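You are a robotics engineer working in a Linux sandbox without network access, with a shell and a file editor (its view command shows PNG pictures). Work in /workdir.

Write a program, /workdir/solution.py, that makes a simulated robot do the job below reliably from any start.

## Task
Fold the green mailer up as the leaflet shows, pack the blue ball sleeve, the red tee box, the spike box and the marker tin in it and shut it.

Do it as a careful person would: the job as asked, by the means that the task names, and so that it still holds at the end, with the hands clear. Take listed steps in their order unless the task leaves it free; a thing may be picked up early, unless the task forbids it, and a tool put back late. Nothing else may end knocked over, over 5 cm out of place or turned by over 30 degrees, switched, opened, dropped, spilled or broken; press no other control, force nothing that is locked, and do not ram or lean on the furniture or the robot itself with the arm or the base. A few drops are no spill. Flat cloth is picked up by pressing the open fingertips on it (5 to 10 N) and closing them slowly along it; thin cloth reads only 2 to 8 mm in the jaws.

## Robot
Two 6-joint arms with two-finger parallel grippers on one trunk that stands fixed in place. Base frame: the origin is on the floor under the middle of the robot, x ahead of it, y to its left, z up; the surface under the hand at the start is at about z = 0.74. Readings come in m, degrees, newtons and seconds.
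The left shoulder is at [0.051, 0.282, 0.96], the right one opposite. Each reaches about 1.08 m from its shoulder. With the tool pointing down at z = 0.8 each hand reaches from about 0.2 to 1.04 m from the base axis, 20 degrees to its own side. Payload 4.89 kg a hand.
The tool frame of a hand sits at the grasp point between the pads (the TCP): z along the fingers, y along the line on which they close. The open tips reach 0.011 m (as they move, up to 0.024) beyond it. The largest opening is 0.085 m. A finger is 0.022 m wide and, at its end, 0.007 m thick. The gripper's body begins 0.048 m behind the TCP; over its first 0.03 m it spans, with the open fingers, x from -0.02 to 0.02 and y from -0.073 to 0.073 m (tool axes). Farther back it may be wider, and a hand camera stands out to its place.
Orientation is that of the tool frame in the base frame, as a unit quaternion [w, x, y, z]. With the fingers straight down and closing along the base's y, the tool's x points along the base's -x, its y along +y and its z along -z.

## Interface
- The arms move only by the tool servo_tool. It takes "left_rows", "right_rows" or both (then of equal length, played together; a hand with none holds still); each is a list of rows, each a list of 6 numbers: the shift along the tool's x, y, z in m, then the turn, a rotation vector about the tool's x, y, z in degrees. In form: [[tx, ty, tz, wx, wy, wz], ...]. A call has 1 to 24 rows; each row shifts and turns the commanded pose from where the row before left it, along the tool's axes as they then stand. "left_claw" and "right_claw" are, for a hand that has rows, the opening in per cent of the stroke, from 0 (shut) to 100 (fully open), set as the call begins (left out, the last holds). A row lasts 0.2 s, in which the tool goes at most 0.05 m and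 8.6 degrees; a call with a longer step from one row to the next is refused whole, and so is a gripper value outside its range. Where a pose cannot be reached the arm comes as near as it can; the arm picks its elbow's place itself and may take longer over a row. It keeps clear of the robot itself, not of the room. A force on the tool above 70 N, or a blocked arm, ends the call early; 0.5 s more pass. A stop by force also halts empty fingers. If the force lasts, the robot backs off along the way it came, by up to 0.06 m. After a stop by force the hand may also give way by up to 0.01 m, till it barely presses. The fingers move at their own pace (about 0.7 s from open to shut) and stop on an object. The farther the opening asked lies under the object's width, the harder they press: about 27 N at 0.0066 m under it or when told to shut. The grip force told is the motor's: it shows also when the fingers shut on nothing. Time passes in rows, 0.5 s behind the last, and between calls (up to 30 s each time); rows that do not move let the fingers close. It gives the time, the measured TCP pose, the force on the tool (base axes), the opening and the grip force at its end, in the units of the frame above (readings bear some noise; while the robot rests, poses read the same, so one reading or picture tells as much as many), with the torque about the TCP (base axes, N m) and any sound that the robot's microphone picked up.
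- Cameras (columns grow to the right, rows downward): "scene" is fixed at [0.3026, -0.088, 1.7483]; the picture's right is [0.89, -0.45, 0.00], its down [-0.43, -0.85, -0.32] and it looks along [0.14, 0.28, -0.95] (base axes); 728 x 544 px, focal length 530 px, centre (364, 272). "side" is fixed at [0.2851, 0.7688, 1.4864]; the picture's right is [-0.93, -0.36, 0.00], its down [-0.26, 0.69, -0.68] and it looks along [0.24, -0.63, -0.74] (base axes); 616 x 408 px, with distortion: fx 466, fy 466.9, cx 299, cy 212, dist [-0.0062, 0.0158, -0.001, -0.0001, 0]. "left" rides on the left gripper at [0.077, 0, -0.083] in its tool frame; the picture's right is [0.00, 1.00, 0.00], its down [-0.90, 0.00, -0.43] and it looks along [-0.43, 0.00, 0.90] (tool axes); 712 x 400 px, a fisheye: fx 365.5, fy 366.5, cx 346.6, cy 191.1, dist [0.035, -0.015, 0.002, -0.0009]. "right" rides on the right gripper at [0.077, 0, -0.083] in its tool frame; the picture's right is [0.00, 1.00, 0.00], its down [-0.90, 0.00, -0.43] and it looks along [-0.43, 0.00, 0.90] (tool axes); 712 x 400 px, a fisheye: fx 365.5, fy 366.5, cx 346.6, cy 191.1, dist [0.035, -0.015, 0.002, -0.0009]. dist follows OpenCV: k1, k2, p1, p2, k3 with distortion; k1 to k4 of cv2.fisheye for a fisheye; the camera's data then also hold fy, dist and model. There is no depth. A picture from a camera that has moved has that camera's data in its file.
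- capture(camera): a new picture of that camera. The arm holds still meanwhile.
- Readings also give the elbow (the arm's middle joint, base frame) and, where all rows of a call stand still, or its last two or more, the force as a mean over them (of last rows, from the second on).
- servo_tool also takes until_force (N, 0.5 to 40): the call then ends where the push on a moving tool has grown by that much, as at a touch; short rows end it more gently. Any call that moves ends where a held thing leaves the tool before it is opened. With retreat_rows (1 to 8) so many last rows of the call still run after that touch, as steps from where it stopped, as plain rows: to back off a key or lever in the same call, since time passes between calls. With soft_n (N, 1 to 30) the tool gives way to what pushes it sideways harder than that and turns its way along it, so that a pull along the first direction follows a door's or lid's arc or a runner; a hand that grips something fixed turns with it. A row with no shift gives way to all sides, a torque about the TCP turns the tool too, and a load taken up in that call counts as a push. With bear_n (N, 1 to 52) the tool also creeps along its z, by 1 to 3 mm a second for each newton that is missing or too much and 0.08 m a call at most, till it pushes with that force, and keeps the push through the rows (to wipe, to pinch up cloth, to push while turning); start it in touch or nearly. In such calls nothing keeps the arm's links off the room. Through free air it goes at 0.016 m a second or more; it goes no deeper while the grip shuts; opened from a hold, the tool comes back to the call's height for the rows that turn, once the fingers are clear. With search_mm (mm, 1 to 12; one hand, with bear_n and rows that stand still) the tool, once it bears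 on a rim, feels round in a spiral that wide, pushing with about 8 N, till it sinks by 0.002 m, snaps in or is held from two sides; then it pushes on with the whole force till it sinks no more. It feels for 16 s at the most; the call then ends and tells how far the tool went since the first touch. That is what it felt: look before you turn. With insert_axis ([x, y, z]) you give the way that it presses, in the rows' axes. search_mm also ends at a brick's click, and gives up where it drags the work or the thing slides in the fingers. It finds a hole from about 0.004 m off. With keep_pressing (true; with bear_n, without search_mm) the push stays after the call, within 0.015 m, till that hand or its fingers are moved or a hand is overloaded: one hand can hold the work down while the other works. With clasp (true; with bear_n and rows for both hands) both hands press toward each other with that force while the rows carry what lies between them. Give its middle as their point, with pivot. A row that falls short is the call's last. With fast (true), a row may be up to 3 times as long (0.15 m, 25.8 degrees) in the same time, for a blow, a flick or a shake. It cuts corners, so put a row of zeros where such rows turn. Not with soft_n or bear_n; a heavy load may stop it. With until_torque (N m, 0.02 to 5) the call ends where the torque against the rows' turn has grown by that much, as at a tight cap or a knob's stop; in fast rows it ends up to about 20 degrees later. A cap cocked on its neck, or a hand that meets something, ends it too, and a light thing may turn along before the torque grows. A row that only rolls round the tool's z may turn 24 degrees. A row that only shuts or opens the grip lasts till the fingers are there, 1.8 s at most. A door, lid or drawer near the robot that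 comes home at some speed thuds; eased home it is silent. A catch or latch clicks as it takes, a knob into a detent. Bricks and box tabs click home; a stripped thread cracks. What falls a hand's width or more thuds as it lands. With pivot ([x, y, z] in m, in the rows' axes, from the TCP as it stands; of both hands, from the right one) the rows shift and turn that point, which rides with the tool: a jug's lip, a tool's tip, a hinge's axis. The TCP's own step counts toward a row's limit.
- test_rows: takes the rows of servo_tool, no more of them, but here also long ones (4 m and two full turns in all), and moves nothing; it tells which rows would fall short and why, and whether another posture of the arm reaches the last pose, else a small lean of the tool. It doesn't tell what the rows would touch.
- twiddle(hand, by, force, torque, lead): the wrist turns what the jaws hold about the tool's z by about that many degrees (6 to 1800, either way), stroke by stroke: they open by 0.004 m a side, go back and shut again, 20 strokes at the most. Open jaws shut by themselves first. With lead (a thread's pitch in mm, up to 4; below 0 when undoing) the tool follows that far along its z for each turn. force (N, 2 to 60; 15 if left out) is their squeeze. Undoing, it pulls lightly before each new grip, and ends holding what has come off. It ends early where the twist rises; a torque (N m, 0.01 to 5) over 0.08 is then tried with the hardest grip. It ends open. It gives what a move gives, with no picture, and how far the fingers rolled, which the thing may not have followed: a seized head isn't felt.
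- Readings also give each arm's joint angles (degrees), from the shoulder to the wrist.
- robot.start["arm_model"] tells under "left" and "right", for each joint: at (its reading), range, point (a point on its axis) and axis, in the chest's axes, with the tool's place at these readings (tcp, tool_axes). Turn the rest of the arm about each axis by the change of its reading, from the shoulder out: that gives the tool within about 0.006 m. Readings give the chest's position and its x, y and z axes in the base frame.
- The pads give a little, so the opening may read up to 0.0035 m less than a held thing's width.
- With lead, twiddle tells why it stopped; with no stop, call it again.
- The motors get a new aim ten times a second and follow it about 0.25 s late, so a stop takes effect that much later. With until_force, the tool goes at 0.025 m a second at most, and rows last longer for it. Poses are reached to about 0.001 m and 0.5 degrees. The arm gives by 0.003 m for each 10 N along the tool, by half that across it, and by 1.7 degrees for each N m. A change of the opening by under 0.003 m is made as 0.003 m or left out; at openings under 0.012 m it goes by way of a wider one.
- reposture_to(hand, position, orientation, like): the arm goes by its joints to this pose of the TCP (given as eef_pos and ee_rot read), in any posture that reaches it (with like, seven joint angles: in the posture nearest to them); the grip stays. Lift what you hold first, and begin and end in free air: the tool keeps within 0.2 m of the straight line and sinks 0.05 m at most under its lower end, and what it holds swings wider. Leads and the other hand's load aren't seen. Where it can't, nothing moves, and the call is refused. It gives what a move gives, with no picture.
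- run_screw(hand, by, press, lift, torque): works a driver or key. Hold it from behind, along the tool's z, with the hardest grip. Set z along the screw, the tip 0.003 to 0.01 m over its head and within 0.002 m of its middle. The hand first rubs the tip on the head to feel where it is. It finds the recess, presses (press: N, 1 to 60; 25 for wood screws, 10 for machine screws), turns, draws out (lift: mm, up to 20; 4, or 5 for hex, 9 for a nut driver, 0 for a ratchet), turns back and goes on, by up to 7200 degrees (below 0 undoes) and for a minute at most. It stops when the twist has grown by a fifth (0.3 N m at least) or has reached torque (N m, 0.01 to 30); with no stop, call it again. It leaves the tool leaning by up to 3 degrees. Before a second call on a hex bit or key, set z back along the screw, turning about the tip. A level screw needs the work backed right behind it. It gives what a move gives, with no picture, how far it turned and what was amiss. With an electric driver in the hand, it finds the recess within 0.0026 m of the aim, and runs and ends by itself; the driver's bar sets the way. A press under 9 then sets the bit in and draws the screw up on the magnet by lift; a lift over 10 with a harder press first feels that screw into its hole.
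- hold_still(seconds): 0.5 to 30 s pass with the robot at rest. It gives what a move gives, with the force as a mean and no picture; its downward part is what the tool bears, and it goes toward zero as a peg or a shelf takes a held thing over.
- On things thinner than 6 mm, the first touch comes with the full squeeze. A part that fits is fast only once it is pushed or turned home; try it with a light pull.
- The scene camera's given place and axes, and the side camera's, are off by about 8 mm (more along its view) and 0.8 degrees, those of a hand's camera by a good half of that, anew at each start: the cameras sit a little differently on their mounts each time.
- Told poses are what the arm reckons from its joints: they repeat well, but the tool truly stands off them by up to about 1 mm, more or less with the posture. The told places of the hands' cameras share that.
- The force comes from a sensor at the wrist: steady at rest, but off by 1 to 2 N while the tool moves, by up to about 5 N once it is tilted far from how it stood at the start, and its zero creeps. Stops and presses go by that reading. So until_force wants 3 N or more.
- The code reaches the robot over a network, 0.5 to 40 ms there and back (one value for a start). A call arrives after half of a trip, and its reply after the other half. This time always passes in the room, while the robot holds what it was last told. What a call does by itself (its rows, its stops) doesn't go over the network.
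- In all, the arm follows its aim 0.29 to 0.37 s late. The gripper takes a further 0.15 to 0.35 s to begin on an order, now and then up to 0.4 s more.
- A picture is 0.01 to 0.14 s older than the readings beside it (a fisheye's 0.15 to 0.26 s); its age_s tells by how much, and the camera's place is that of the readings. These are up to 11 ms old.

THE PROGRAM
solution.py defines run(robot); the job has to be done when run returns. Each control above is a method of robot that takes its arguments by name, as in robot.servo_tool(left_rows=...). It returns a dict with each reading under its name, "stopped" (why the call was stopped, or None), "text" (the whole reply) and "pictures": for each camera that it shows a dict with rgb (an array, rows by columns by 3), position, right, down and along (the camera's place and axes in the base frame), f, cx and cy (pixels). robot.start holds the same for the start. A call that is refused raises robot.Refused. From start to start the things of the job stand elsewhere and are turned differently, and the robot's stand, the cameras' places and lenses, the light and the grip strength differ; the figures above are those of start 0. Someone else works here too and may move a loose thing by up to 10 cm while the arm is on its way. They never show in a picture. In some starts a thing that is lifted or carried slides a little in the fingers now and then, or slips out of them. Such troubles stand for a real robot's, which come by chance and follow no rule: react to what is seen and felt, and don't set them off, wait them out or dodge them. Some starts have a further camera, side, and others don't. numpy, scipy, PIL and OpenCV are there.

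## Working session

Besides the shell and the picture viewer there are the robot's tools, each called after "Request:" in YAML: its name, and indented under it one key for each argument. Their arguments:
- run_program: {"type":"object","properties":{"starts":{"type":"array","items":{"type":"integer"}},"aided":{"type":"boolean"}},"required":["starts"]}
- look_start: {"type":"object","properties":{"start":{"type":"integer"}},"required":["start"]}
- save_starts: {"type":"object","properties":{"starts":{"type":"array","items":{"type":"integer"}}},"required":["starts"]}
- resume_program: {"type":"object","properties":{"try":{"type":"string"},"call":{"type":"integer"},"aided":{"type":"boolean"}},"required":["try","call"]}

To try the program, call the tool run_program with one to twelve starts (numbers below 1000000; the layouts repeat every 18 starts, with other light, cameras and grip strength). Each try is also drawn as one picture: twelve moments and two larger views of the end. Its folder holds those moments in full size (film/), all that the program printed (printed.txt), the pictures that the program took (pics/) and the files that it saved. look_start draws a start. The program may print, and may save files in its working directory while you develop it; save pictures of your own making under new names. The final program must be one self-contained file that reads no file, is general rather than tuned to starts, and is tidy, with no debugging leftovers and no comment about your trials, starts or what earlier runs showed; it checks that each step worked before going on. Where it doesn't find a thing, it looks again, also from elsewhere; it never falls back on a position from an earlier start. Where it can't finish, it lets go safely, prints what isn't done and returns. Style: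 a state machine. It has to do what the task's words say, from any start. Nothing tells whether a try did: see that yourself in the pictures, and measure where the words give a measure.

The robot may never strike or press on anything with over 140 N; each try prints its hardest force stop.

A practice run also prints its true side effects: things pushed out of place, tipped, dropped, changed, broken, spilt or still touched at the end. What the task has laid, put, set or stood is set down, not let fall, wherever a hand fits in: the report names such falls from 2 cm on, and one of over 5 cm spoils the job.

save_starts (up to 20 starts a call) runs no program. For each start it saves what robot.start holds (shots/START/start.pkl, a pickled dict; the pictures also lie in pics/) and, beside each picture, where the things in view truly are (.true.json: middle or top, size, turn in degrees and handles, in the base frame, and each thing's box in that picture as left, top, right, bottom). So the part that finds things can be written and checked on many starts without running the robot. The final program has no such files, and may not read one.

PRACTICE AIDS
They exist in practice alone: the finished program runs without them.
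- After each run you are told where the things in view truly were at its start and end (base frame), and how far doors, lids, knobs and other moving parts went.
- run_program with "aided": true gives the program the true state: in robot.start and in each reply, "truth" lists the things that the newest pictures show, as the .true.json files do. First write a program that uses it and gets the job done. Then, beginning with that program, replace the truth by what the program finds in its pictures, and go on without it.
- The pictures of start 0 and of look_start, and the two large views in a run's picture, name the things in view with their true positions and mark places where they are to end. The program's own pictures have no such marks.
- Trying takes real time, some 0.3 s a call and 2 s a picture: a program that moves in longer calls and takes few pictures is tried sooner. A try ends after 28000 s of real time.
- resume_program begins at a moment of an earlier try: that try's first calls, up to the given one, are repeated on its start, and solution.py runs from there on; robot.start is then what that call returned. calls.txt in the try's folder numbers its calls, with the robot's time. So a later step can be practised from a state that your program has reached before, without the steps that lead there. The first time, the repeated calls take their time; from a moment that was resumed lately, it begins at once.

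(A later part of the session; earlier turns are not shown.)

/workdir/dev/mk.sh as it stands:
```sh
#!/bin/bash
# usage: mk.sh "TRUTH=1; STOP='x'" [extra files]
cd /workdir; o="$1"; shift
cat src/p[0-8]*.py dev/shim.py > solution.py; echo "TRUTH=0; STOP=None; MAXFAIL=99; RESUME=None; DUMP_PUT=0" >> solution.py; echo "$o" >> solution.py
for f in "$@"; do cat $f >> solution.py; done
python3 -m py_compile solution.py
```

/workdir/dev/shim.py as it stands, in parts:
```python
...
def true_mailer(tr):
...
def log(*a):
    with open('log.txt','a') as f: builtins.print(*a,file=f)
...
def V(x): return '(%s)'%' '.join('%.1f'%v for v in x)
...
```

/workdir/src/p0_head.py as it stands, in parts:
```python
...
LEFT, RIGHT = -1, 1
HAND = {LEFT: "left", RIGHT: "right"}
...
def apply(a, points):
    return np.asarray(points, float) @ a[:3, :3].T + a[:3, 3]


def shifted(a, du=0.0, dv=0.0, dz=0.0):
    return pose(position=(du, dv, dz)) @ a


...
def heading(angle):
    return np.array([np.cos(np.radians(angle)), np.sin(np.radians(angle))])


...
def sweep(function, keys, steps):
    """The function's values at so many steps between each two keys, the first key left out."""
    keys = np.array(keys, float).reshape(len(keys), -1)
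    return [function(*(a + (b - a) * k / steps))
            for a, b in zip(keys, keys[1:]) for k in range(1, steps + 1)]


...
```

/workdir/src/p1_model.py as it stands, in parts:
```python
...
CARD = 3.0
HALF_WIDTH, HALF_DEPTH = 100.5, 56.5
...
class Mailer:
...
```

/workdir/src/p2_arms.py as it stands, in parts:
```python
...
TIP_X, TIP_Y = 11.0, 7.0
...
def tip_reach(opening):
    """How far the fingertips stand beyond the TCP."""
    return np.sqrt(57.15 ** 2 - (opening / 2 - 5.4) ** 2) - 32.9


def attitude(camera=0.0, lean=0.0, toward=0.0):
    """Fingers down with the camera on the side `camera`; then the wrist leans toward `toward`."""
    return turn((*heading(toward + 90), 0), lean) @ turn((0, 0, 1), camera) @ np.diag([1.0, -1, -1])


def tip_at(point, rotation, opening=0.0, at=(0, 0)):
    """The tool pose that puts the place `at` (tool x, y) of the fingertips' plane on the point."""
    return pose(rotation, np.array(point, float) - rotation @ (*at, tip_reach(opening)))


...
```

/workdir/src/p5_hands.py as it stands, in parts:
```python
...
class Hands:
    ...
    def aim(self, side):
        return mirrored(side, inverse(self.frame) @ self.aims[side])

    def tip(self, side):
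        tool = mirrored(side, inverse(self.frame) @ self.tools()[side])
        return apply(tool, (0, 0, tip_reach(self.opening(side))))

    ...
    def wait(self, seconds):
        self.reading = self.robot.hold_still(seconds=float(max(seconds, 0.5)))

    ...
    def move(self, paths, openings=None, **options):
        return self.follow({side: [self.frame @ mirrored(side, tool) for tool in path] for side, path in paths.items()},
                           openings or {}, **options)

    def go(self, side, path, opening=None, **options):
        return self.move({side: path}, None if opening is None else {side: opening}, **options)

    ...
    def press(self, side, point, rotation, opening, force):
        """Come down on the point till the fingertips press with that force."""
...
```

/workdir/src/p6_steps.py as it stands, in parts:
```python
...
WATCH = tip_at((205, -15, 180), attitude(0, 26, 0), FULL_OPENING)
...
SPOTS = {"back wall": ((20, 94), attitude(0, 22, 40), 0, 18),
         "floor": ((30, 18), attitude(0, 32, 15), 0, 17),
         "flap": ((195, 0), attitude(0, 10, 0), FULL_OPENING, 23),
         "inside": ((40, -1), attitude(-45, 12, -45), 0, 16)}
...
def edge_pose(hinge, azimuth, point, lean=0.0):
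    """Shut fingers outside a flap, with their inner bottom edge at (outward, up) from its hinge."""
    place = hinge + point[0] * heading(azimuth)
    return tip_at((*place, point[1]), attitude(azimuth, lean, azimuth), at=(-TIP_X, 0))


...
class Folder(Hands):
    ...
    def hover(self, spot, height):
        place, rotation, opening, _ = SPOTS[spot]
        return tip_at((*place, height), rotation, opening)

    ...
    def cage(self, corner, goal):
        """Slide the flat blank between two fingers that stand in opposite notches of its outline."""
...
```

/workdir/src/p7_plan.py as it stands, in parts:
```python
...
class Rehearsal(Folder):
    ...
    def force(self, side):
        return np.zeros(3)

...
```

Request:
run_program:
  starts: [5,6,12]
  aided: true

```text
start 5: the program crashed; ended at 26 s after 20 calls; force stops 2, the hardest at 70 N; side effects: prize box back is still touched; picture: runs/052_start5/film.png
truly, at the start (base frame, m): green mailer middle [0.448, 0.218, 0.741], turned -102.0 degrees; blue ball sleeve middle [0.356, -0.271, 0.772], turned 88.0 degrees; green mailer inside top [0.452, 0.217, 0.743], turned -102.0 degrees; red tee box middle [0.434, -0.274, 0.76], turned 88.0 degrees; spike box middle [0.509, -0.322, 0.762], turned 88.0 degrees; marker tin middle [0.512, -0.231, 0.759], turned 88.0 degrees; green mailer tuck flap middle [0.706, 0.165, 0.741], turned to -0.0 degrees (shut 90.0, open 0.0); green mailer lid middle [0.623, 0.182, 0.741], turned to -0.0 degrees (shut 90.0, open 0.0); green mailer right lid wing middle [0.6, 0.07, 0.741], turned to 0.0 degrees (shut 90.0, open 0.0); green mailer back wall middle [0.537, 0.2, 0.741], turned to -0.0 degrees (shut 90.0, open 0.0); green mailer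 left lid wing middle [0.646, 0.294, 0.741], turned to 0.0 degrees (shut 90.0, open 0.0); green mailer right back ear middle [0.511, 0.08, 0.741], turned to 0.0 degrees (shut 90.0, open 0.0); green mailer left back ear middle [0.56, 0.32, 0.741], turned to 0.0 degrees (shut 90.0, open 0.0); green mailer right outer wall middle [0.421, 0.086, 0.741], turned to -0.0 degrees (shut 90.0, open 0.0); mailer leaflet middle [0.946, -0.007, 0.873], turned -102.0 degrees; green mailer right wall top middle [0.414, 0.05, 0.741], turned to 0.0 degrees (shut 90.0, open 0.0)
truly, at the end (base frame, m): green mailer middle [0.452, 0.218, 0.741], turned -102.0 degrees; blue ball sleeve middle [0.356, -0.271, 0.772], turned 88.0 degrees; green mailer inside top [0.456, 0.217, 0.743], turned -102.0 degrees; red tee box middle [0.434, -0.274, 0.76], turned 88.0 degrees; spike box middle [0.509, -0.322, 0.762], turned 88.0 degrees; marker tin middle [0.512, -0.231, 0.759], turned 88.0 degrees; green mailer back wall middle [0.54, 0.2, 0.741], turned to -0.0 degrees (shut 90.0, open 0.0); green mailer front wall middle [0.364, 0.237, 0.742], turned to 0.2 degrees (shut 90.0, open 0.0); green mailer lid middle [0.627, 0.181, 0.742], turned to 0.0 degrees (shut 90.0, open 0.0); green mailer right back ear middle [0.514, 0.08, 0.742], turned to 0.1 degrees (shut 90.0, open 0.0); green mailer left front ear middle [0.39, 0.356, 0.742], turned to -0.0 degrees (shut 90.0, open 0.0); green mailer right lid wing middle [0.603, 0.069, 0.742], turned to 0.2 degrees (shut 90.0, open 0.0); green mailer right outer wall middle [0.424, 0.086, 0.742], turned to 0.2 degrees (shut 90.0, open 0.0); green mailer left back ear middle [0.564, 0.32, 0.742], turned to 0.1 degrees (shut 90.0, open 0.0); green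 mailer right front ear middle [0.34, 0.116, 0.742], turned to 0.0 degrees (shut 90.0, open 0.0); green mailer left lid wing middle [0.65, 0.293, 0.742], turned to 0.1 degrees (shut 90.0, open 0.0)
truly, parts that move: green mailer tuck flap turns from 90 (shut) to 0 (open) degrees: -0 at the start, -0 to -0 on the way, -0 at the end; green mailer lid turns from 90 (shut) to 0 (open) degrees: -0 at the start, -0 to 0.1 on the way, 0 at the end; green mailer right lid wing turns from 90 (shut) to 0 (open) degrees: 0 at the start, 0 to 0.2 on the way, 0.2 at the end; green mailer back wall turns from 90 (shut) to 0 (open) degrees: -0 at the start, -0 to 6 on the way, -0 at the end; green mailer left lid wing turns from 90 (shut) to 0 (open) degrees: 0 at the start, 0 to 0.1 on the way, 0.1 at the end; green mailer right back ear turns from 90 (shut) to 0 (open) degrees: 0 at the start, 0 to 0.1 on the way, 0.1 at the end; green mailer left back ear turns from 90 (shut) to 0 (open) degrees: 0 at the start, 0 to 0.1 on the way, 0.1 at the end; green mailer right outer wall turns from 90 (shut) to 0 (open) degrees: -0 at the start, -0 to 0.6 on the way, 0.2 at the end
{side: path}, None if opening is None else {side: opening}, **options)
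           ~~~~~~~~~^^^^^^^^^^^^^^^^^^^^^^^^^^^^^^^^^^^^^^^^^^^^^^^^^^^^^^^^^^^^^^^^^^^^^^^
  File "solution.py", line 750, in move
    return self.follow({side: [self.frame @ mirrored(side, tool) for tool in path] for side, path in paths.items()},
           ~~~~~~~~~~~^^^^^^^^^^^^^^^^^^^^^^^^^^^^^^^^^^^^^^^^^^^^^^^^^^^^^^^^^^^^^^^^^^^^^^^^^^^^^^^^^^^^^^^^^^^^^^
                       openings or {}, **options)
                       ^^^^^^^^^^^^^^^^^^^^^^^^^^
  File "solution.py", line 742, in follow
    self.require("held thing" in reason, reason)
    ~~~~~~~~~~~~^^^^^^^^^^^^^^^^^^^^^^^^^^^^^^^^
  File "solution.py", line 702, in require
    raise Failed(trouble)
<run_path>.Failed: stopped in row 4 (left hand): the force on the tool passed its limit at 70 N (the readings are from after the stop); the commanded pose is now the measured one

During handling of the above exception, another exception occurred:

Traceback (most recent call last):
  File "solution.py", line 1690, in run
    if 'HOOK' in globals(): HOOK(job)
                            ~~~~^^^^^
  File "solution.py", line 1733, in HOOK
    log('FAILED',e); s.go(LEFT,[s.raised(LEFT,20)]); hold()
                     ~~~~^^^^^^^^^^^^^^^^^^^^^^^^^^
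  File "solution.py", line 754, in go
    return self.move({side: path}, None if opening is None else {side: opening}, **options)
           ~~~~~~~~~^^^^^^^^^^^^^^^^^^^^^^^^^^^^^^^^^^^^^^^^^^^^^^^^^^^^^^^^^^^^^^^^^^^^^^^
  File "solution.py", line 750, in move
    return self.follow({side: [self.frame @ mirrored(side, tool) for tool in path] for side, path in paths.items()},
           ~~~~~~~~~~~^^^^^^^^^^^^^^^^^^^^^^^^^^^^^^^^^^^^^^^^^^^^^^^^^^^^^^^^^^^^^^^^^^^^^^^^^^^^^^^^^^^^^^^^^^^^^^
  File "solution.py", line 742, in follow
    self.require("held thing" in reason, reason)
    ~~~~~~~~~~~~^^^^^^^^^^^^^^^^^^^^^^^^^^^^^^^^
  File "solution.py", line 702, in require
    raise Failed(trouble)
<run_path>.Failed: stopped in row 1 (left hand): the force on the tool passed its limit at 70 N (the readings are from after the stop); the commanded pose is now the measured one

start 6: the program ran to its end; ended at 76 s after 59 calls; force stops 2, the hardest at 70 N; side effects: prize box back is still touched; picture: runs/052_start6/film.png
truly, at the start (base frame, m): green mailer middle [0.471, 0.28, 0.741], turned -88.0 degrees; blue ball sleeve middle [0.587, -0.055, 0.772], turned -59.0 degrees; green mailer inside top [0.475, 0.281, 0.743], turned -88.0 degrees; red tee box middle [0.52, -0.095, 0.76], turned -59.0 degrees; spike box middle [0.431, -0.096, 0.762], turned -59.0 degrees; marker tin middle [0.478, -0.174, 0.759], turned -59.0 degrees; green mailer left lid wing middle [0.645, 0.402, 0.741], turned to 0.0 degrees (shut 90.0, open 0.0); green mailer left back ear middle [0.555, 0.406, 0.741], turned to 0.0 degrees (shut 90.0, open 0.0); green mailer lid middle [0.649, 0.288, 0.741], turned to -0.0 degrees (shut 90.0, open 0.0); green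 mailer tuck flap middle [0.734, 0.291, 0.741], turned to -0.0 degrees (shut 90.0, open 0.0); green mailer back wall middle [0.561, 0.284, 0.741], turned to -0.0 degrees (shut 90.0, open 0.0); green mailer left outer wall middle [0.466, 0.415, 0.741], turned to -0.0 degrees (shut 90.0, open 0.0); green mailer left wall top middle [0.464, 0.452, 0.741], turned to 0.0 degrees (shut 90.0, open 0.0); green mailer left inner wall middle [0.463, 0.488, 0.741], turned to 0.0 degrees (shut 90.0, open 0.0); prize goods board middle [0.52, -0.095, 0.744], turned -59.0 degrees; green mailer right lid wing middle [0.654, 0.173, 0.741], turned to 0.0 degrees (shut 90.0, open 0.0)
truly, at the end (base frame, m): green mailer middle [0.481, 0.283, 0.742], turned -89.0 degrees; blue ball sleeve middle [0.587, -0.055, 0.772], turned -59.0 degrees; green mailer inside top [0.485, 0.283, 0.743], turned -89.0 degrees; red tee box middle [0.52, -0.095, 0.76], turned -59.0 degrees; spike box middle [0.431, -0.096, 0.762], turned -59.0 degrees; marker tin middle [0.478, -0.174, 0.759], turned -59.0 degrees; green mailer back wall middle [0.571, 0.285, 0.741], turned to -0.0 degrees (shut 90.0, open 0.0); green mailer front wall middle [0.391, 0.282, 0.742], turned to 1.1 degrees (shut 90.0, open 0.0); green mailer lid middle [0.66, 0.287, 0.742], turned to 0.1 degrees (shut 90.0, open 0.0); green mailer right back ear middle [0.572, 0.163, 0.742], turned to 0.1 degrees (shut 90.0, open 0.0); green mailer left front ear middle [0.39, 0.404, 0.742], turned to -0.0 degrees (shut 90.0, open 0.0); green mailer right lid wing middle [0.662, 0.173, 0.742], turned to 0.2 degrees (shut 90.0, open 0.0); green mailer right outer wall middle [0.484, 0.149, 0.742], turned to 0.6 degrees (shut 90.0, open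 0.0); green mailer left back ear middle [0.567, 0.408, 0.742], turned to 0.1 degrees (shut 90.0, open 0.0); green mailer right front ear middle [0.395, 0.159, 0.742], turned to -0.0 degrees (shut 90.0, open 0.0); green mailer left lid wing middle [0.657, 0.401, 0.742], turned to 0.1 degrees (shut 90.0, open 0.0)
truly, parts that move: green mailer left lid wing turns from 90 (shut) to 0 (open) degrees: 0 at the start, 0 to 0.1 on the way, 0.1 at the end; green mailer left back ear turns from 90 (shut) to 0 (open) degrees: 0 at the start, 0 to 0.1 on the way, 0.1 at the end; green mailer lid turns from 90 (shut) to 0 (open) degrees: -0 at the start, -0 to 0.1 on the way, 0.1 at the end; green mailer tuck flap turns from 90 (shut) to 0 (open) degrees: -0 at the start, -0 to -0 on the way, -0 at the end; green mailer back wall turns from 90 (shut) to 0 (open) degrees: -0 at the start, -0 to 6.6 on the way, -0 at the end; green mailer left outer wall turns from 90 (shut) to 0 (open) degrees: -0 at the start, -0 to -0 on the way, -0 at the end; green mailer left wall top turns from 90 (shut) to 0 (open) degrees: 0 at the start, 0 to 0 on the way, 0 at the end; green mailer left inner wall turns from 90 (shut) to 0 (open) degrees: 0 at the start, 0 to 0 on the way, 0 at the end

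start 12: the program ran to its end; ended at 80 s after 64 calls; force stops 3, the hardest at 70 N; side effects: prize box back is still touched; picture: runs/052_start12/film.png
truly, at the start (base frame, m): green mailer middle [0.408, 0.099, 0.741], turned -85.0 degrees; blue ball sleeve middle [0.39, -0.316, 0.772], turned 127.0 degrees; green mailer inside top [0.412, 0.099, 0.743], turned -85.0 degrees; red tee box middle [0.452, -0.269, 0.76], turned 127.0 degrees; spike box middle [0.541, -0.258, 0.762], turned 127.0 degrees; marker tin middle [0.485, -0.185, 0.759], turned 127.0 degrees; green mailer lid middle [0.586, 0.115, 0.741], turned to -0.0 degrees (shut 90.0, open 0.0); green mailer back wall middle [0.498, 0.107, 0.741], turned to -0.0 degrees (shut 90.0, open 0.0); green mailer right lid wing middle [0.596, 0.001, 0.741], turned to 0.0 degrees (shut 90.0, open 0.0); green mailer right back ear middle [0.507, -0.015, 0.741], turned to 0.0 degrees (shut 90.0, open 0.0); green mailer tuck flap middle [0.671, 0.122, 0.741], turned to -0.0 degrees (shut 90.0, open 0.0); green mailer left lid wing middle [0.576, 0.228, 0.741], turned to 0.0 degrees (shut 90.0, open 0.0); prize goods board middle [0.452, -0.269, 0.744], turned 127.0 degrees; green mailer left back ear middle [0.486, 0.229, 0.741], turned to 0.0 degrees (shut 90.0, open 0.0); green mailer right outer wall middle [0.42, -0.035, 0.741], turned to -0.0 degrees (shut 90.0, open 0.0); mailer leaflet middle [0.833, 0.102, 0.873], turned -76.0 degrees
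truly, at the end (base frame, m): green mailer middle [0.418, 0.102, 0.742], turned -86.0 degrees; blue ball sleeve middle [0.39, -0.316, 0.772], turned 127.0 degrees; green mailer inside top [0.422, 0.102, 0.743], turned -86.0 degrees; red tee box middle [0.452, -0.269, 0.76], turned 127.0 degrees; spike box middle [0.541, -0.258, 0.762], turned 127.0 degrees; marker tin middle [0.485, -0.185, 0.759], turned 127.0 degrees; green mailer back wall middle [0.508, 0.108, 0.741], turned to -0.0 degrees (shut 90.0, open 0.0); green mailer front wall middle [0.328, 0.096, 0.742], turned to 1.0 degrees (shut 90.0, open 0.0); green mailer lid middle [0.596, 0.114, 0.742], turned to 0.1 degrees (shut 90.0, open 0.0); green mailer right back ear middle [0.515, -0.014, 0.742], turned to 0.1 degrees (shut 90.0, open 0.0); green mailer left front ear middle [0.321, 0.218, 0.742], turned to -0.0 degrees (shut 90.0, open 0.0); green mailer right lid wing middle [0.604, 0.0, 0.742], turned to 0.2 degrees (shut 90.0, open 0.0); green mailer right outer wall middle [0.427, -0.032, 0.742], turned to 0.6 degrees (shut 90.0, open 0.0); green mailer left back ear middle [0.498, 0.23, 0.742], turned to 0.1 degrees (shut 90.0, open 0.0); green mailer right front ear middle [0.338, -0.026, 0.742], turned to -0.0 degrees (shut 90.0, open 0.0); green mailer left lid wing middle [0.588, 0.228, 0.742], turned to 0.1 degrees (shut 90.0, open 0.0)
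truly, parts that move: green mailer lid turns from 90 (shut) to 0 (open) degrees: -0 at the start, -0 to 0.1 on the way, 0.1 at the end; green mailer back wall turns from 90 (shut) to 0 (open) degrees: -0 at the start, -0 to 6.5 on the way, -0 at the end; green mailer right lid wing turns from 90 (shut) to 0 (open) degrees: 0 at the start, 0 to 0.2 on the way, 0.2 at the end; green mailer right back ear turns from 90 (shut) to 0 (open) degrees: 0 at the start, 0 to 0.1 on the way, 0.1 at the end; green mailer tuck flap turns from 90 (shut) to 0 (open) degrees: -0 at the start, -0 to -0 on the way, -0 at the end; green mailer left lid wing turns from 90 (shut) to 0 (open) degrees: 0 at the start, 0 to 0.1 on the way, 0.1 at the end; green mailer left back ear turns from 90 (shut) to 0 (open) degrees: 0 at the start, 0 to 0.1 on the way, 0.1 at the end; green mailer right outer wall turns from 90 (shut) to 0 (open) degrees: -0 at the start, -0 to 0.7 on the way, 0.6 at the end
```

```bash
cd /workdir; for s in 5 6 12; do cut -c1-150 runs/052_start$s/log.txt | grep -v "^ *File\|^ *\^\|^ *~" | head -34; echo; done
```

```text
u25 z-0.4 lean-3.5 N7 early0 f0 (0.8 -7.1 4.4) (25.3 -133.6 0.6) ba -0.0 fr -0.0 c(-0.2 0.6 2.0) y0.0
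    a0.4 (1.8 -6.0 0.7) (25.3 -133.6 0.6) ba 0.0 fr -0.0 c(-0.2 0.6 2.0) y0.0
    a0.8 (1.5 -5.4 -0.3) (25.5 -133.4 2.1) ba 0.5 fr -0.0 c(-0.2 0.6 2.0) y0.0
    a1.5 (1.7 -5.5 -0.6) (25.3 -133.5 3.7) ba 0.9 fr 0.1 c(-0.2 0.6 2.0) y0.0
    a2.5 (1.5 -5.8 -0.6) (25.2 -133.2 7.6) ba 1.9 fr 0.6 c(-0.4 1.6 3.0) y-0.1
    a4.0 (1.4 -5.8 -0.9) (25.2 -132.9 11.6) ba 3.1 fr 1.1 c(-0.4 1.6 5.0) y-0.1
    a5.5 (1.3 -4.9 -1.1) (25.2 -132.5 16.0) ba 4.4 fr 1.4 c(-0.4 1.6 6.0) y-0.1
    a7.7 (1.1 -5.7 -0.6) (25.1 -132.0 22.3) ba 6.0 fr 2.2 c(-0.4 1.6 7.0) y-0.2
FAILED stopped in row 4 (left hand): the force on the tool passed its limit at 70 N (the readings are from after the stop); the commanded pose is now 
Traceback (most recent call last):
<run_path>.Failed: stopped in row 4 (left hand): the force on the tool passed its limit at 70 N (the readings are from after the stop); the commanded 

During handling of the above exception, another exception occurred:

Traceback (most recent call last):
<run_path>.Failed: stopped in row 1 (left hand): the force on the tool passed its limit at 70 N (the readings are from after the stop); the commanded 


u25 z-0.4 lean-3.5 N7 early0 f0 (2.2 -6.9 1.1) (25.2 -134.2 0.4) ba -0.0 fr -0.0 c(-0.6 0.8 2.0) y0.0
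    a0.4 (1.6 -4.8 -1.1) (25.1 -133.6 1.2) ba 0.2 fr -0.0 c(-0.6 0.8 2.0) y0.0
    a0.8 (1.9 -5.2 -1.0) (25.1 -133.8 2.1) ba 0.5 fr -0.0 c(-0.6 0.8 2.0) y0.0
    a1.5 (1.7 -4.2 -1.1) (24.8 -133.6 4.8) ba 1.3 fr 0.3 c(-0.5 1.8 3.0) y-0.2
    a2.5 (1.9 -5.2 -1.3) (25.2 -133.3 7.5) ba 2.0 fr 0.7 c(-0.5 1.8 3.0) y-0.2
    a4.0 (2.0 -5.2 -0.9) (25.3 -133.1 12.3) ba 3.4 fr 1.1 c(-0.5 1.8 5.0) y-0.2
    a5.5 (2.0 -4.7 -0.9) (25.1 -132.7 17.1) ba 4.7 fr 1.6 c(-0.5 1.8 6.0) y-0.3
    a7.7 (1.5 -4.5 -0.9) (25.1 -131.9 23.7) ba 6.5 fr 2.3 c(-0.5 1.8 8.0) y-0.3
u25 z-0.4 lean-3.5 N7 early0 f0 (2.2 -9.8 4.1) (25.0 -134.1 0.3) ba -0.0 fr -0.0 c(0.0 0.6 2.0) y-0.1
        (3.4 -8.0 -0.3) (25.5 -131.9 22.9) ba 6.2 fr 2.6 c(0.1 1.6 8.0) y-0.3 OK
FAILED stopped in row 4 (left hand): the force on the tool passed its limit at 70 N (the readings are from after the stop); the commanded pose is now 
u25 z-0.4 lean-3.5 N7 early2 f0 (1.5 -7.9 1.5) (25.4 -133.7 0.2) ba -0.0 fr 0.9 c(-0.5 1.6 2.0) y0.4
        (3.2 -10.7 -0.1) (25.8 -131.1 22.6) ba 6.3 fr 2.9 c(-0.5 2.6 8.0) y0.4 OK
FAILED stopped in row 4 (left hand): the force on the tool passed its limit at 70 N (the readings are from after the stop); the commanded pose is now 
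u25 z-0.4 lean0.0 N7 early0 f0 (1.2 -7.0 1.2) (25.3 -133.7 -0.4) ba 0.0 fr 0.6 c(-0.0 1.6 2.0) y-0.1
        (1.1 -5.5 -1.1) (25.4 -131.7 22.4) ba 6.6 fr 2.3 c(-1.0 2.6 8.0) y-0.2 OK
u25 z-0.4 lean-8.0 N7 early0 f0 (2.1 -9.6 1.9) (25.5 -135.3 1.4) ba 0.0 fr 0.8 c(-0.3 0.5 2.0) y-0.0
        (1.6 -6.4 -0.2) (25.2 -133.2 23.8) ba 6.5 fr 2.8 c(-0.3 0.5 8.0) y0.1 OK
u25 z-0.4 lean-3.5 N4 early2 f0 (2.0 -13.5 12.9) (25.4 -134.9 0.6) ba -0.0 fr 0.6 c(-0.4 0.2 2.0) y-0.1
        (1.7 -11.8 0.5) (25.7 -132.4 22.3) ba 6.2 fr 2.8 c(-0.4 1.2 8.0) y-0.3 OK
u25 z0.6 lean-3.5 N7 early2 f0 (0.2 -7.6 0.3) (25.4 -134.8 0.5) ba 0.0 fr 0.4 c(0.1 0.3 2.0) y-0.0
        (2.9 -12.6 0.5) (25.7 -133.2 22.0) ba 5.9 fr 2.9 c(0.1 0.3 7.0) y-0.0 OK
END t76

u25 z-0.4 lean-3.5 N7 early0 f0 (3.0 -7.6 9.0) (24.7 -133.3 0.6) ba -0.0 fr -0.0 c(0.1 0.6 2.0) y0.0
    a0.4 (1.0 -5.2 -0.4) (24.9 -133.2 1.2) ba 0.2 fr -0.0 c(-0.9 0.7 2.0) y-0.0
    a0.8 (0.9 -5.3 -0.3) (24.9 -133.3 1.9) ba 0.4 fr -0.0 c(-0.8 1.7 2.0) y-0.0
    a1.5 (0.8 -5.3 -0.8) (25.3 -132.9 4.7) ba 1.2 fr 0.2 c(-0.8 1.7 3.0) y-0.0
    a2.5 (0.4 -5.1 -0.8) (24.8 -132.9 6.8) ba 1.8 fr 0.5 c(-0.8 1.7 3.0) y-0.0
    a4.0 (0.3 -4.2 -1.4) (25.0 -132.5 11.7) ba 3.1 fr 0.9 c(-0.8 1.7 5.0) y-0.0
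    a5.5 (0.1 -3.8 -1.0) (25.0 -132.0 16.1) ba 4.4 fr 1.4 c(-0.8 1.7 6.0) y-0.0
    a7.7 (0.3 -6.4 -1.1) (24.9 -131.4 23.0) ba 6.2 fr 2.3 c(-0.8 1.7 8.0) y-0.0
FAILED stopped in row 4 (left hand): the force on the tool passed its limit at 70 N (the readings are from after the stop); the commanded pose is now 
u0 z-0.4 lean-3.5 N7 early0 f0 (1.1 -5.1 4.3) (-0.2 -124.9 0.5) ba 0.0 fr -0.0 c(-0.7 0.8 2.0) y0.0
        (-0.1 -0.0 -0.6) (-0.1 -122.3 23.3) ba -0.0 fr 0.9 c(-0.7 1.8 2.0) y-0.2 SLIP
u25 z-0.4 lean-3.5 N7 early2 f0 (0.5 -6.9 2.3) (25.3 -133.2 0.7) ba 0.0 fr 0.5 c(-0.3 1.6 2.0) y-0.2
        (3.3 -9.1 -0.1) (26.3 -130.5 22.4) ba 6.2 fr 2.5 c(-1.2 2.6 8.0) y-0.8 OK
FAILED stopped in row 4 (left hand): the force on the tool passed its limit at 70 N (the readings are from after the stop); the commanded pose is now 
u25 z-0.4 lean0.0 N7 early0 f0 (0.8 -7.5 4.6) (25.6 -133.7 -0.2) ba 0.0 fr 0.6 c(-0.4 1.1 2.0) y0.3
        (0.3 -4.6 -1.0) (26.0 -131.9 22.1) ba 6.4 fr 2.2 c(-0.3 2.1 8.0) y0.1 OK
u25 z-0.4 lean-8.0 N7 early0 f0 (1.2 -7.3 3.8) (25.6 -134.8 1.5) ba -0.0 fr 0.9 c(0.1 0.4 2.0) y-0.0
        (1.1 -5.7 -1.3) (26.2 -132.7 23.7) ba 6.5 fr 2.6 c(-0.9 0.5 8.0) y0.1 OK
FAILED stopped in row 4 (left hand): the force on the tool passed its limit at 70 N (the readings are from after the stop); the commanded pose is now 
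u25 z0.6 lean-3.5 N7 early2 f0 (0.2 -6.6 0.9) (26.0 -132.9 0.7) ba -0.0 fr 0.3 c(-0.7 1.0 2.0) y-0.1
        (3.5 -9.6 -0.5) (26.6 -130.4 22.2) ba 6.0 fr 2.4 c(-0.5 3.0 7.0) y-0.3 OK
END t80
```

```bash
cd /workdir; grep -h CARRY runs/049_start{3,19}/log.txt; grep -h "cage" runs/049_start{3,19}/log.txt | head -3 | cut -c1-120; cat > dev/x2.py <<'EOF'
def HOOK(job):
    s=job
    s.line=lambda *a:None
    def sync(*a):
        t=true_mailer(s.robot.truth); s.mailer=Mailer(t.x,t.y,t.yaw); s.frame=s.mailer.frame
    def T(): 
        return 'ba %.1f'%(s.robot.truth['green mailer back wall']['now'])
    sync(); length=178; s.look=sync; rng=np.random.default_rng(int(s.mailer.x))
    s.move({RIGHT:[WATCH],LEFT:[WATCH]},dict.fromkeys(HAND,0))
    if s.mailer.x<400: s.cage(1,Mailer(GOAL[0],GOAL[1],GOAL[2]))
    s.move({RIGHT:[s.hover("back wall",100)],LEFT:[edge_pose((25,HALF_DEPTH),-90,(length+10,70))]})
    def hold(): s.press(RIGHT,(20,94,CARD),SPOTS['back wall'][1],0,22); s.holds[RIGHT]='back wall'
    hold()
    # name, feel, z, lean, yaw
    VAR=[('feel',1,.5,-3.5,0),('yaw',0,-.4,-3.5,12),('l-8',0,-.4,-8,0),('feelyaw',1,.5,-5,12),('l0',0,-.4,0,0)]*5
    for name,feel,z,lean,yaw in VAR:
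        try:
            s.wait(.5); sync(); hinge=(15,HALF_DEPTH+rng.uniform(-1,1))
            def at(o,u):
                R=attitude(-90+yaw,lean,-90); place=hinge+o*heading(-90)
                return tip_at((*place,u),R,at=(-TIP_X,0 if not yaw else TIP_Y*np.sign(R[1,1])))
            s.go(LEFT,[at(length+8,15),at(length+8,4)],0); idle=s.force(LEFT); push=lambda:-(s.force(LEFT)-idle)[1]
            if feel:
                s.go(LEFT,[at(length+6,-2.5)],step=3); fz=(s.force(LEFT)-idle)[2]
                z=z+s.tip(LEFT)[2]-apply(at(0,0),(0,0,tip_reach(0)))[2]; name+=' (%.1fN z%.1f)'%(fz,z)
            else: z+=rng.uniform(-.5,.5)
            reach=length-.5; s.go(LEFT,[at(length+6,z),at(reach,z)],step=4)
            for _ in range(5):
                if push()>5: break
                reach-=min(2.5,(7.5-push())/3.5); s.go(LEFT,[at(reach,z)])
            f0=s.force(LEFT)-idle; p0=s.tip(LEFT); give=push()/3.5
            def lifted(a):
                r=length-give-1*a/40-2*min(a/2.6,1)
                return at(*((reach+give-length,CARD/2)+r*heading(a)+1.9*heading(a-90)))
            s.go(LEFT,sweep(lifted,[0,7.7],3)); log(name,V(f0),'%.1f'%p0[2],V(s.force(LEFT)-idle),'OK' if push()>2.5 else 'SLIP')
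            s.go(LEFT,[lifted(2),at(length+10,10)])
        except Failed as e:
            log(name,'STOP',str(e)[:20],V(s.tip(LEFT)),V(s.force(LEFT)))
            for _ in range(4):
                try: s.go(LEFT,[shifted(s.aim(LEFT),0,-10,3),shifted(s.aim(LEFT),0,-12,20)]); break
                except Failed: log('  again')
            s.wait(.5); sync(); hold()
    raise Quit
EOF
```

```text
   CARRY to 453 219 -117 far -1
   CARRY to 450 219 -125 far -1
#16 t22 cage L(166.1 71.3 80.2) F(0.0 0.1 0.7) w0.0 R(166.7 -71.8 80.7) F(-0.4 0.3 1.2) w0.0 | -0 -0 1 y0 t0
#21 t24 cage L(161.8 65.8 0.4) F(0.5 0.3 0.3) w0.0 R(160.7 -66.2 0.4) F(-0.2 0.5 0.5) w0.0 | -0 -0 1 y0 t0
#23 t28 cage L(166.8 71.1 79.9) F(0.0 -0.1 -0.5) w0.0 R(166.8 -71.7 81.0) F(-0.3 0.4 0.3) w0.0 | 0 -2 2 y1 t0
```

```bash
cd /workdir; sed -i 's/s.cage(1,Mailer/s.cage(-1,Mailer/' dev/x2.py; dev/mk.sh "TRUTH=1; GOAL=(453,219,-117)" dev/x2.py
```

```text
(no output)
```

Request:
run_program:
  starts: [3,6,12]
  aided: true

```text
start 3: the program ran to its end; ended at 223 s after 185 calls; force stops 8, the hardest at 70 N; side effects: prize box back is still touched; picture: runs/053_start3/film.png
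truly, at the start (base frame, m): green mailer middle [0.351, 0.211, 0.741], turned -108.0 degrees; blue ball sleeve middle [0.539, -0.109, 0.772], turned -82.0 degrees; green mailer inside top [0.355, 0.209, 0.743], turned -108.0 degrees; red tee box middle [0.462, -0.12, 0.76], turned -82.0 degrees; spike box middle [0.38, -0.085, 0.762], turned -82.0 degrees; marker tin middle [0.392, -0.176, 0.759], turned -82.0 degrees; green mailer left lid wing middle [0.556, 0.263, 0.741], turned to 0.0 degrees (shut 90.0, open 0.0); prize goods board middle [0.462, -0.12, 0.744], turned -82.0 degrees; green mailer left back ear middle [0.474, 0.299, 0.741], turned to 0.0 degrees (shut 90.0, open 0.0); mailer leaflet middle [0.879, 0.145, 0.873], turned -91.0 degrees; green mailer tuck flap middle [0.601, 0.128, 0.741], turned to -0.0 degrees (shut 90.0, open 0.0); green mailer right lid wing middle [0.484, 0.046, 0.741], turned to 0.0 degrees (shut 90.0, open 0.0); green mailer left inner wall middle [0.416, 0.408, 0.741], turned to 0.0 degrees (shut 90.0, open 0.0); green mailer lid middle [0.52, 0.154, 0.741], turned to -0.0 degrees (shut 90.0, open 0.0); green mailer left wall top middle [0.405, 0.373, 0.741], turned to 0.0 degrees (shut 90.0, open 0.0); green mailer left outer wall middle [0.393, 0.338, 0.741], turned to -0.0 degrees (shut 90.0, open 0.0)
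truly, at the end (base frame, m): green mailer middle [0.469, 0.22, 0.742], turned -119.0 degrees; blue ball sleeve middle [0.539, -0.109, 0.772], turned -82.0 degrees; green mailer inside top [0.472, 0.218, 0.743], turned -119.0 degrees; red tee box middle [0.462, -0.12, 0.76], turned -82.0 degrees; spike box middle [0.38, -0.085, 0.762], turned -82.0 degrees; marker tin middle [0.392, -0.176, 0.759], turned -82.0 degrees; green mailer back wall middle [0.548, 0.176, 0.741], turned to -0.0 degrees (shut 90.0, open 0.0); green mailer front wall middle [0.39, 0.263, 0.742], turned to 1.1 degrees (shut 90.0, open 0.0); green mailer lid middle [0.625, 0.134, 0.742], turned to 0.1 degrees (shut 90.0, open 0.0); green mailer right back ear middle [0.488, 0.07, 0.742], turned to 0.2 degrees (shut 90.0, open 0.0); green mailer right lid wing middle [0.571, 0.034, 0.742], turned to 0.2 degrees (shut 90.0, open 0.0); green mailer left front ear middle [0.449, 0.37, 0.742], turned to 0.0 degrees (shut 90.0, open 0.0); green mailer right outer wall middle [0.404, 0.101, 0.742], turned to 0.6 degrees (shut 90.0, open 0.0); green mailer right front ear middle [0.332, 0.154, 0.742], turned to 0.1 degrees (shut 90.0, open 0.0); green mailer left back ear middle [0.605, 0.285, 0.742], turned to 0.4 degrees (shut 90.0, open 0.0); green mailer left lid wing middle [0.68, 0.235, 0.742], turned to 0.1 degrees (shut 90.0, open 0.0)
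truly, parts that move: green mailer left lid wing turns from 90 (shut) to 0 (open) degrees: 0 at the start, 0 to 0.1 on the way, 0.1 at the end; green mailer left back ear turns from 90 (shut) to 0 (open) degrees: 0 at the start, 0 to 0.7 on the way, 0.4 at the end; green mailer tuck flap turns from 90 (shut) to 0 (open) degrees: -0 at the start, -0 to -0 on the way, 0 at the end; green mailer right lid wing turns from 90 (shut) to 0 (open) degrees: 0 at the start, 0 to 0.2 on the way, 0.2 at the end; green mailer left inner wall turns from 90 (shut) to 0 (open) degrees: 0 at the start, 0 to 0 on the way, 0 at the end; green mailer lid turns from 90 (shut) to 0 (open) degrees: -0 at the start, -0 to 0.1 on the way, 0.1 at the end; green mailer left wall top turns from 90 (shut) to 0 (open) degrees: 0 at the start, 0 to 0 on the way, 0 at the end; green mailer left outer wall turns from 90 (shut) to 0 (open) degrees: -0 at the start, -0 to -0 on the way, 0 at the end

start 6: the program ran to its end; ended at 212 s after 172 calls; force stops 7, the hardest at 70 N; side effects: prize box back is still touched; picture: runs/053_start6/film.png
truly, at the start (base frame, m): green mailer middle [0.471, 0.28, 0.741], turned -88.0 degrees; blue ball sleeve middle [0.587, -0.055, 0.772], turned -59.0 degrees; green mailer inside top [0.475, 0.281, 0.743], turned -88.0 degrees; red tee box middle [0.52, -0.095, 0.76], turned -59.0 degrees; spike box middle [0.431, -0.096, 0.762], turned -59.0 degrees; marker tin middle [0.478, -0.174, 0.759], turned -59.0 degrees; green mailer left lid wing middle [0.645, 0.402, 0.741], turned to 0.0 degrees (shut 90.0, open 0.0); green mailer left back ear middle [0.555, 0.406, 0.741], turned to 0.0 degrees (shut 90.0, open 0.0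); green mailer lid middle [0.649, 0.288, 0.741], turned to -0.0 degrees (shut 90.0, open 0.0); green mailer tuck flap middle [0.734, 0.291, 0.741], turned to -0.0 degrees (shut 90.0, open 0.0); green mailer back wall middle [0.561, 0.284, 0.741], turned to -0.0 degrees (shut 90.0, open 0.0); green mailer left outer wall middle [0.466, 0.415, 0.741], turned to -0.0 degrees (shut 90.0, open 0.0); green mailer left wall top middle [0.464, 0.452, 0.741], turned to 0.0 degrees (shut 90.0, open 0.0); green mailer left inner wall middle [0.463, 0.488, 0.741], turned to 0.0 degrees (shut 90.0, open 0.0); prize goods board middle [0.52, -0.095, 0.744], turned -59.0 degrees; green mailer right lid wing middle [0.654, 0.173, 0.741], turned to 0.0 degrees (shut 90.0, open 0.0)
truly, at the end (base frame, m): green mailer middle [0.493, 0.287, 0.742], turned -91.0 degrees; blue ball sleeve middle [0.587, -0.055, 0.772], turned -59.0 degrees; green mailer inside top [0.497, 0.287, 0.743], turned -91.0 degrees; red tee box middle [0.52, -0.095, 0.76], turned -59.0 degrees; spike box middle [0.431, -0.096, 0.762], turned -59.0 degrees; marker tin middle [0.478, -0.174, 0.759], turned -59.0 degrees; green mailer back wall middle [0.583, 0.286, 0.741], turned to -0.0 degrees (shut 90.0, open 0.0); green mailer front wall middle [0.403, 0.288, 0.742], turned to 1.0 degrees (shut 90.0, open 0.0); green mailer lid middle [0.671, 0.285, 0.742], turned to 0.1 degrees (shut 90.0, open 0.0); green mailer right back ear middle [0.58, 0.164, 0.742], turned to 0.2 degrees (shut 90.0, open 0.0); green mailer right lid wing middle [0.67, 0.171, 0.742], turned to 0.2 degrees (shut 90.0, open 0.0); green mailer left front ear middle [0.406, 0.41, 0.742], turned to 0.0 degrees (shut 90.0, open 0.0);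 green mailer right outer wall middle [0.492, 0.153, 0.742], turned to 0.6 degrees (shut 90.0, open 0.0); green mailer right front ear middle [0.403, 0.165, 0.742], turned to 0.0 degrees (shut 90.0, open 0.0); green mailer left back ear middle [0.583, 0.409, 0.742], turned to 0.1 degrees (shut 90.0, open 0.0); green mailer left lid wing middle [0.673, 0.4, 0.742], turned to 0.1 degrees (shut 90.0, open 0.0)
truly, parts that move: green mailer left lid wing turns from 90 (shut) to 0 (open) degrees: 0 at the start, 0 to 0.1 on the way, 0.1 at the end; green mailer left back ear turns from 90 (shut) to 0 (open) degrees: 0 at the start, 0 to 0.1 on the way, 0.1 at the end; green mailer lid turns from 90 (shut) to 0 (open) degrees: -0 at the start, -0 to 0.1 on the way, 0.1 at the end; green mailer tuck flap turns from 90 (shut) to 0 (open) degrees: -0 at the start, -0 to -0 on the way, -0 at the end; green mailer back wall turns from 90 (shut) to 0 (open) degrees: -0 at the start, -0 to 6.5 on the way, -0 at the end; green mailer left outer wall turns from 90 (shut) to 0 (open) degrees: -0 at the start, -0 to -0 on the way, -0 at the end; green mailer left wall top turns from 90 (shut) to 0 (open) degrees: 0 at the start, 0 to 0 on the way, 0 at the end; green mailer left inner wall turns from 90 (shut) to 0 (open) degrees: 0 at the start, 0 to 0 on the way, 0 at the end

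start 12: the program ran to its end; ended at 202 s after 163 calls; force stops 0; side effects: prize box back is still touched; picture: runs/053_start12/film.png
truly, at the start (base frame, m): green mailer middle [0.408, 0.099, 0.741], turned -85.0 degrees; blue ball sleeve middle [0.39, -0.316, 0.772], turned 127.0 degrees; green mailer inside top [0.412, 0.099, 0.743], turned -85.0 degrees; red tee box middle [0.452, -0.269, 0.76], turned 127.0 degrees; spike box middle [0.541, -0.258, 0.762], turned 127.0 degrees; marker tin middle [0.485, -0.185, 0.759], turned 127.0 degrees; green mailer lid middle [0.586, 0.115, 0.741], turned to -0.0 degrees (shut 90.0, open 0.0); green mailer back wall middle [0.498, 0.107, 0.741], turned to -0.0 degrees (shut 90.0, open 0.0); green mailer right lid wing middle [0.596, 0.001, 0.741], turned to 0.0 degrees (shut 90.0, open 0.0); green mailer right back ear middle [0.507, -0.015, 0.741], turned to 0.0 degrees (shut 90.0, open 0.0); green mailer tuck flap middle [0.671, 0.122, 0.741], turned to -0.0 degrees (shut 90.0, open 0.0); green mailer left lid wing middle [0.576, 0.228, 0.741], turned to 0.0 degrees (shut 90.0, open 0.0); prize goods board middle [0.452, -0.269, 0.744], turned 127.0 degrees; green mailer left back ear middle [0.486, 0.229, 0.741], turned to 0.0 degrees (shut 90.0, open 0.0); green mailer right outer wall middle [0.42, -0.035, 0.741], turned to -0.0 degrees (shut 90.0, open 0.0); mailer leaflet middle [0.833, 0.102, 0.873], turned -76.0 degrees
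truly, at the end (base frame, m): green mailer middle [0.415, 0.107, 0.742], turned -89.0 degrees; blue ball sleeve middle [0.39, -0.316, 0.772], turned 127.0 degrees; green mailer inside top [0.419, 0.107, 0.743], turned -89.0 degrees; red tee box middle [0.452, -0.269, 0.76], turned 127.0 degrees; spike box middle [0.541, -0.258, 0.762], turned 127.0 degrees; marker tin middle [0.485, -0.185, 0.759], turned 127.0 degrees; green mailer back wall middle [0.506, 0.108, 0.741], turned to -0.0 degrees (shut 90.0, open 0.0); green mailer front wall middle [0.326, 0.106, 0.742], turned to 1.0 degrees (shut 90.0, open 0.0); green mailer lid middle [0.594, 0.11, 0.742], turned to 0.1 degrees (shut 90.0, open 0.0); green mailer right back ear middle [0.506, -0.014, 0.742], turned to 0.2 degrees (shut 90.0, open 0.0); green mailer right lid wing middle [0.596, -0.005, 0.742], turned to 0.2 degrees (shut 90.0, open 0.0); green mailer left front ear middle [0.325, 0.228, 0.742], turned to -0.0 degrees (shut 90.0, open 0.0); green mailer right outer wall middle [0.417, -0.028, 0.742], turned to 0.6 degrees (shut 90.0, open 0.0); green mailer right front ear middle [0.329, -0.017, 0.742], turned to 0.0 degrees (shut 90.0, open 0.0); green mailer left back ear middle [0.502, 0.231, 0.742], turned to 0.1 degrees (shut 90.0, open 0.0); green mailer left lid wing middle [0.592, 0.224, 0.742], turned to 0.1 degrees (shut 90.0, open 0.0)
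truly, parts that move: green mailer lid turns from 90 (shut) to 0 (open) degrees: -0 at the start, -0 to 0.1 on the way, 0.1 at the end; green mailer back wall turns from 90 (shut) to 0 (open) degrees: -0 at the start, -0 to 6.7 on the way, -0 at the end; green mailer right lid wing turns from 90 (shut) to 0 (open) degrees: 0 at the start, 0 to 0.2 on the way, 0.2 at the end; green mailer right back ear turns from 90 (shut) to 0 (open) degrees: 0 at the start, 0 to 0.2 on the way, 0.2 at the end; green mailer tuck flap turns from 90 (shut) to 0 (open) degrees: -0 at the start, -0 to -0 on the way, -0 at the end; green mailer left lid wing turns from 90 (shut) to 0 (open) degrees: 0 at the start, 0 to 0.1 on the way, 0.1 at the end; green mailer left back ear turns from 90 (shut) to 0 (open) degrees: 0 at the start, 0 to 0.1 on the way, 0.1 at the end; green mailer right outer wall turns from 90 (shut) to 0 (open) degrees: -0 at the start, -0 to 0.7 on the way, 0.6 at the end
```

```bash
cd /workdir; for s in 3 6 12; do cut -c1-150 runs/053_start$s/log.txt | sort | head -34; echo; done
```

```text
   CARRY to 453 219 -117 far -1
  again
END t223
feel (16.8N z0.4) (0.7 -6.1 0.1) 1.4 (2.2 -9.8 -0.7) OK
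feel (8.1N z0.5) (1.1 -5.9 -0.4) 1.3 (0.9 -7.5 -1.1) OK
feel STOP stopped in row 3 (le (14.6 -141.1 1.3) (0.3 0.8 0.1)
feel STOP stopped in row 3 (le (15.7 -139.0 2.0) (-0.4 -1.2 1.5)
feel STOP stopped in row 3 (le (15.9 -138.4 0.7) (-0.1 -0.2 0.9)
feelyaw (0.7N z0.7) STOP stopped in row 1 (le (10.5 -140.9 1.8) (-0.2 -0.9 -0.9)
feelyaw (17.6N z0.2) (0.0 -4.7 7.4) 3.8 (0.3 0.3 -0.7) SLIP
feelyaw (5.2N z0.2) (0.9 -6.7 0.0) 1.7 (1.5 -9.6 -0.7) OK
feelyaw (5.7N z0.1) (0.2 -5.9 -0.1) 1.7 (1.5 -8.6 -0.7) OK
feelyaw (8.3N z0.4) (-0.1 -5.9 0.2) 1.0 (2.1 -8.6 -0.7) OK
l-8 (0.6 -6.5 0.7) 1.6 (0.8 -10.6 -0.4) OK
l-8 (0.8 -6.4 3.9) 1.6 (2.3 -6.2 -0.8) OK
l-8 (1.4 -7.0 0.7) 1.5 (1.4 -9.7 -0.1) OK
l-8 (1.8 -9.1 1.7) 1.5 (0.3 -9.4 -0.5) OK
l-8 STOP stopped in row 4 (le (14.6 -134.0 1.6) (-0.0 -0.9 1.0)
l0 (0.3 -8.2 3.4) 0.0 (2.8 -8.2 -0.6) OK
l0 (0.6 -7.5 0.7) -0.1 (0.8 -9.1 -1.1) OK
l0 (0.8 -6.6 -0.5) 0.7 (1.8 -9.5 -0.6) OK
l0 (0.9 -6.6 1.2) 0.0 (1.1 -10.0 -0.5) OK
l0 STOP stopped in row 4 (le (16.1 -135.4 1.3) (0.6 1.1 0.9)
yaw (0.2 -5.3 -0.4) 1.4 (-0.1 -6.6 -1.2) OK
yaw (0.2 -6.1 0.1) 0.9 (0.2 -8.2 -1.5) OK
yaw (0.8 -5.9 1.7) 0.7 (-0.7 -6.0 -1.2) OK
yaw (1.5 -5.8 0.5) 0.9 (0.4 -6.7 -1.0) OK
yaw STOP stopped in row 3 (le (10.4 -139.1 1.1) (-0.1 -0.4 -0.1)

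END t212
feel (5.5N z0.2) (1.5 -8.9 1.0) 0.4 (1.1 -10.2 0.1) OK
feel (7.0N z-0.0) (1.2 -9.0 3.4) 0.3 (1.1 -9.9 -0.5) OK
feel STOP stopped in row 3 (le (14.9 -137.4 0.3) (-0.1 1.0 1.8)
feel STOP stopped in row 3 (le (14.9 -139.4 0.2) (-0.0 0.0 0.0)
feel STOP stopped in row 3 (le (15.3 -138.4 0.2) (0.6 -0.2 1.5)
feelyaw (5.9N z-0.1) (1.7 -9.5 1.5) 0.6 (1.0 -10.0 -0.3) OK
feelyaw (9.3N z0.0) (-0.3 -4.6 7.2) 3.3 (-0.6 -0.2 -0.4) SLIP
feelyaw STOP stopped in row 3 (le (10.1 -139.5 0.5) (0.4 -0.8 1.6)
feelyaw STOP stopped in row 3 (le (10.6 -138.8 0.9) (0.6 -1.4 -0.4)
feelyaw STOP stopped in row 3 (le (11.2 -139.4 0.5) (0.5 0.3 1.5)
l-8 (-0.1 -7.5 5.4) 1.0 (2.6 -7.3 -0.1) OK
l-8 (0.6 -6.9 1.5) 1.2 (1.6 -8.0 -0.3) OK
l-8 (1.0 -7.9 1.1) 1.5 (0.7 -9.2 -0.2) OK
l-8 (1.0 -9.8 0.9) 1.3 (2.6 -12.6 0.1) OK
l-8 (1.6 -12.2 1.1) 1.5 (2.6 -13.2 0.5) OK
l0 (-0.1 -8.1 0.4) -0.3 (0.9 -9.7 -0.6) OK
l0 (0.2 -6.3 0.9) -0.2 (1.3 -7.0 -0.9) OK
l0 (0.8 -7.3 0.5) -0.1 (0.6 -11.4 0.1) OK
l0 (1.1 -8.0 3.7) -0.2 (3.1 -9.0 0.0) OK
l0 (1.7 -6.1 3.1) -0.5 (3.5 -7.7 -0.5) OK
yaw (-0.7 -5.4 0.1) 0.7 (1.8 -8.3 -0.1) OK
yaw (0.4 -10.3 7.6) 0.5 (2.2 -11.7 -0.1) OK
yaw (0.5 -5.5 1.1) 0.4 (1.4 -7.4 -0.2) OK
yaw (1.0 -5.4 0.4) 0.4 (1.2 -7.1 -0.3) OK
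yaw STOP stopped in row 4 (le (10.3 -139.6 0.4) (-0.4 0.7 0.7)

END t202
feel (5.9N z0.3) (1.2 -5.8 0.7) 0.7 (-0.1 -6.0 -0.7) OK
feel (6.0N z0.4) (-1.1 -7.3 0.1) 1.4 (0.3 -11.3 0.0) OK
feel (6.1N z0.5) (-1.1 -6.7 -0.1) 1.6 (0.2 -12.2 0.1) OK
feel (6.9N z0.5) (-0.7 -8.1 -0.2) 1.0 (0.1 -11.9 -0.1) OK
feel (7.4N z0.5) (0.1 -9.0 0.7) 0.7 (0.7 -12.0 0.2) OK
feelyaw (3.9N z0.3) (1.1 -3.4 5.2) 3.5 (-0.0 0.5 -1.1) SLIP
feelyaw (5.8N z0.2) (0.3 -6.5 0.4) 1.2 (0.4 -8.4 -0.2) OK
feelyaw (5.9N z0.2) (-0.7 -3.6 5.3) 3.7 (-0.5 -0.3 -0.5) SLIP
feelyaw (6.6N z0.3) (0.0 -7.1 0.9) 0.9 (1.0 -8.6 -0.1) OK
feelyaw (7.2N z0.2) (1.3 -6.0 -0.2) 1.6 (0.7 0.0 -0.7) SLIP
l-8 (-0.5 -8.2 0.9) 1.5 (0.9 -10.4 -0.5) OK
l-8 (-1.1 -9.3 1.3) 1.5 (0.7 -13.3 -0.2) OK
l-8 (0.1 -6.0 0.4) 1.6 (0.9 -10.8 -0.3) OK
l-8 (0.4 -6.4 7.7) 1.3 (0.9 -6.6 -0.9) OK
l-8 (1.3 -8.0 1.7) 1.5 (0.9 -12.1 0.2) OK
l0 (-0.5 -6.5 -0.8) -0.1 (1.2 -10.0 -0.9) OK
l0 (-0.6 -5.1 1.5) 0.0 (0.4 -11.6 -0.1) OK
l0 (0.3 -5.5 1.7) 0.0 (0.7 -9.3 -0.3) OK
l0 (0.5 -5.8 1.2) 0.0 (1.6 -11.5 0.0) OK
l0 (1.2 -9.5 2.1) -0.1 (0.8 -12.8 -0.1) OK
yaw (-0.1 -5.5 0.1) 0.9 (0.1 -7.8 -0.6) OK
yaw (-0.2 -7.2 0.9) 0.8 (0.5 -8.1 -0.4) OK
yaw (-2.1 -5.8 -0.7) 1.0 (-0.1 -7.2 -1.0) OK
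yaw (0.1 -6.5 2.3) 0.8 (0.1 -8.8 0.3) OK
yaw (0.2 -5.3 3.2) 0.7 (0.4 -7.0 -1.0) OK
```

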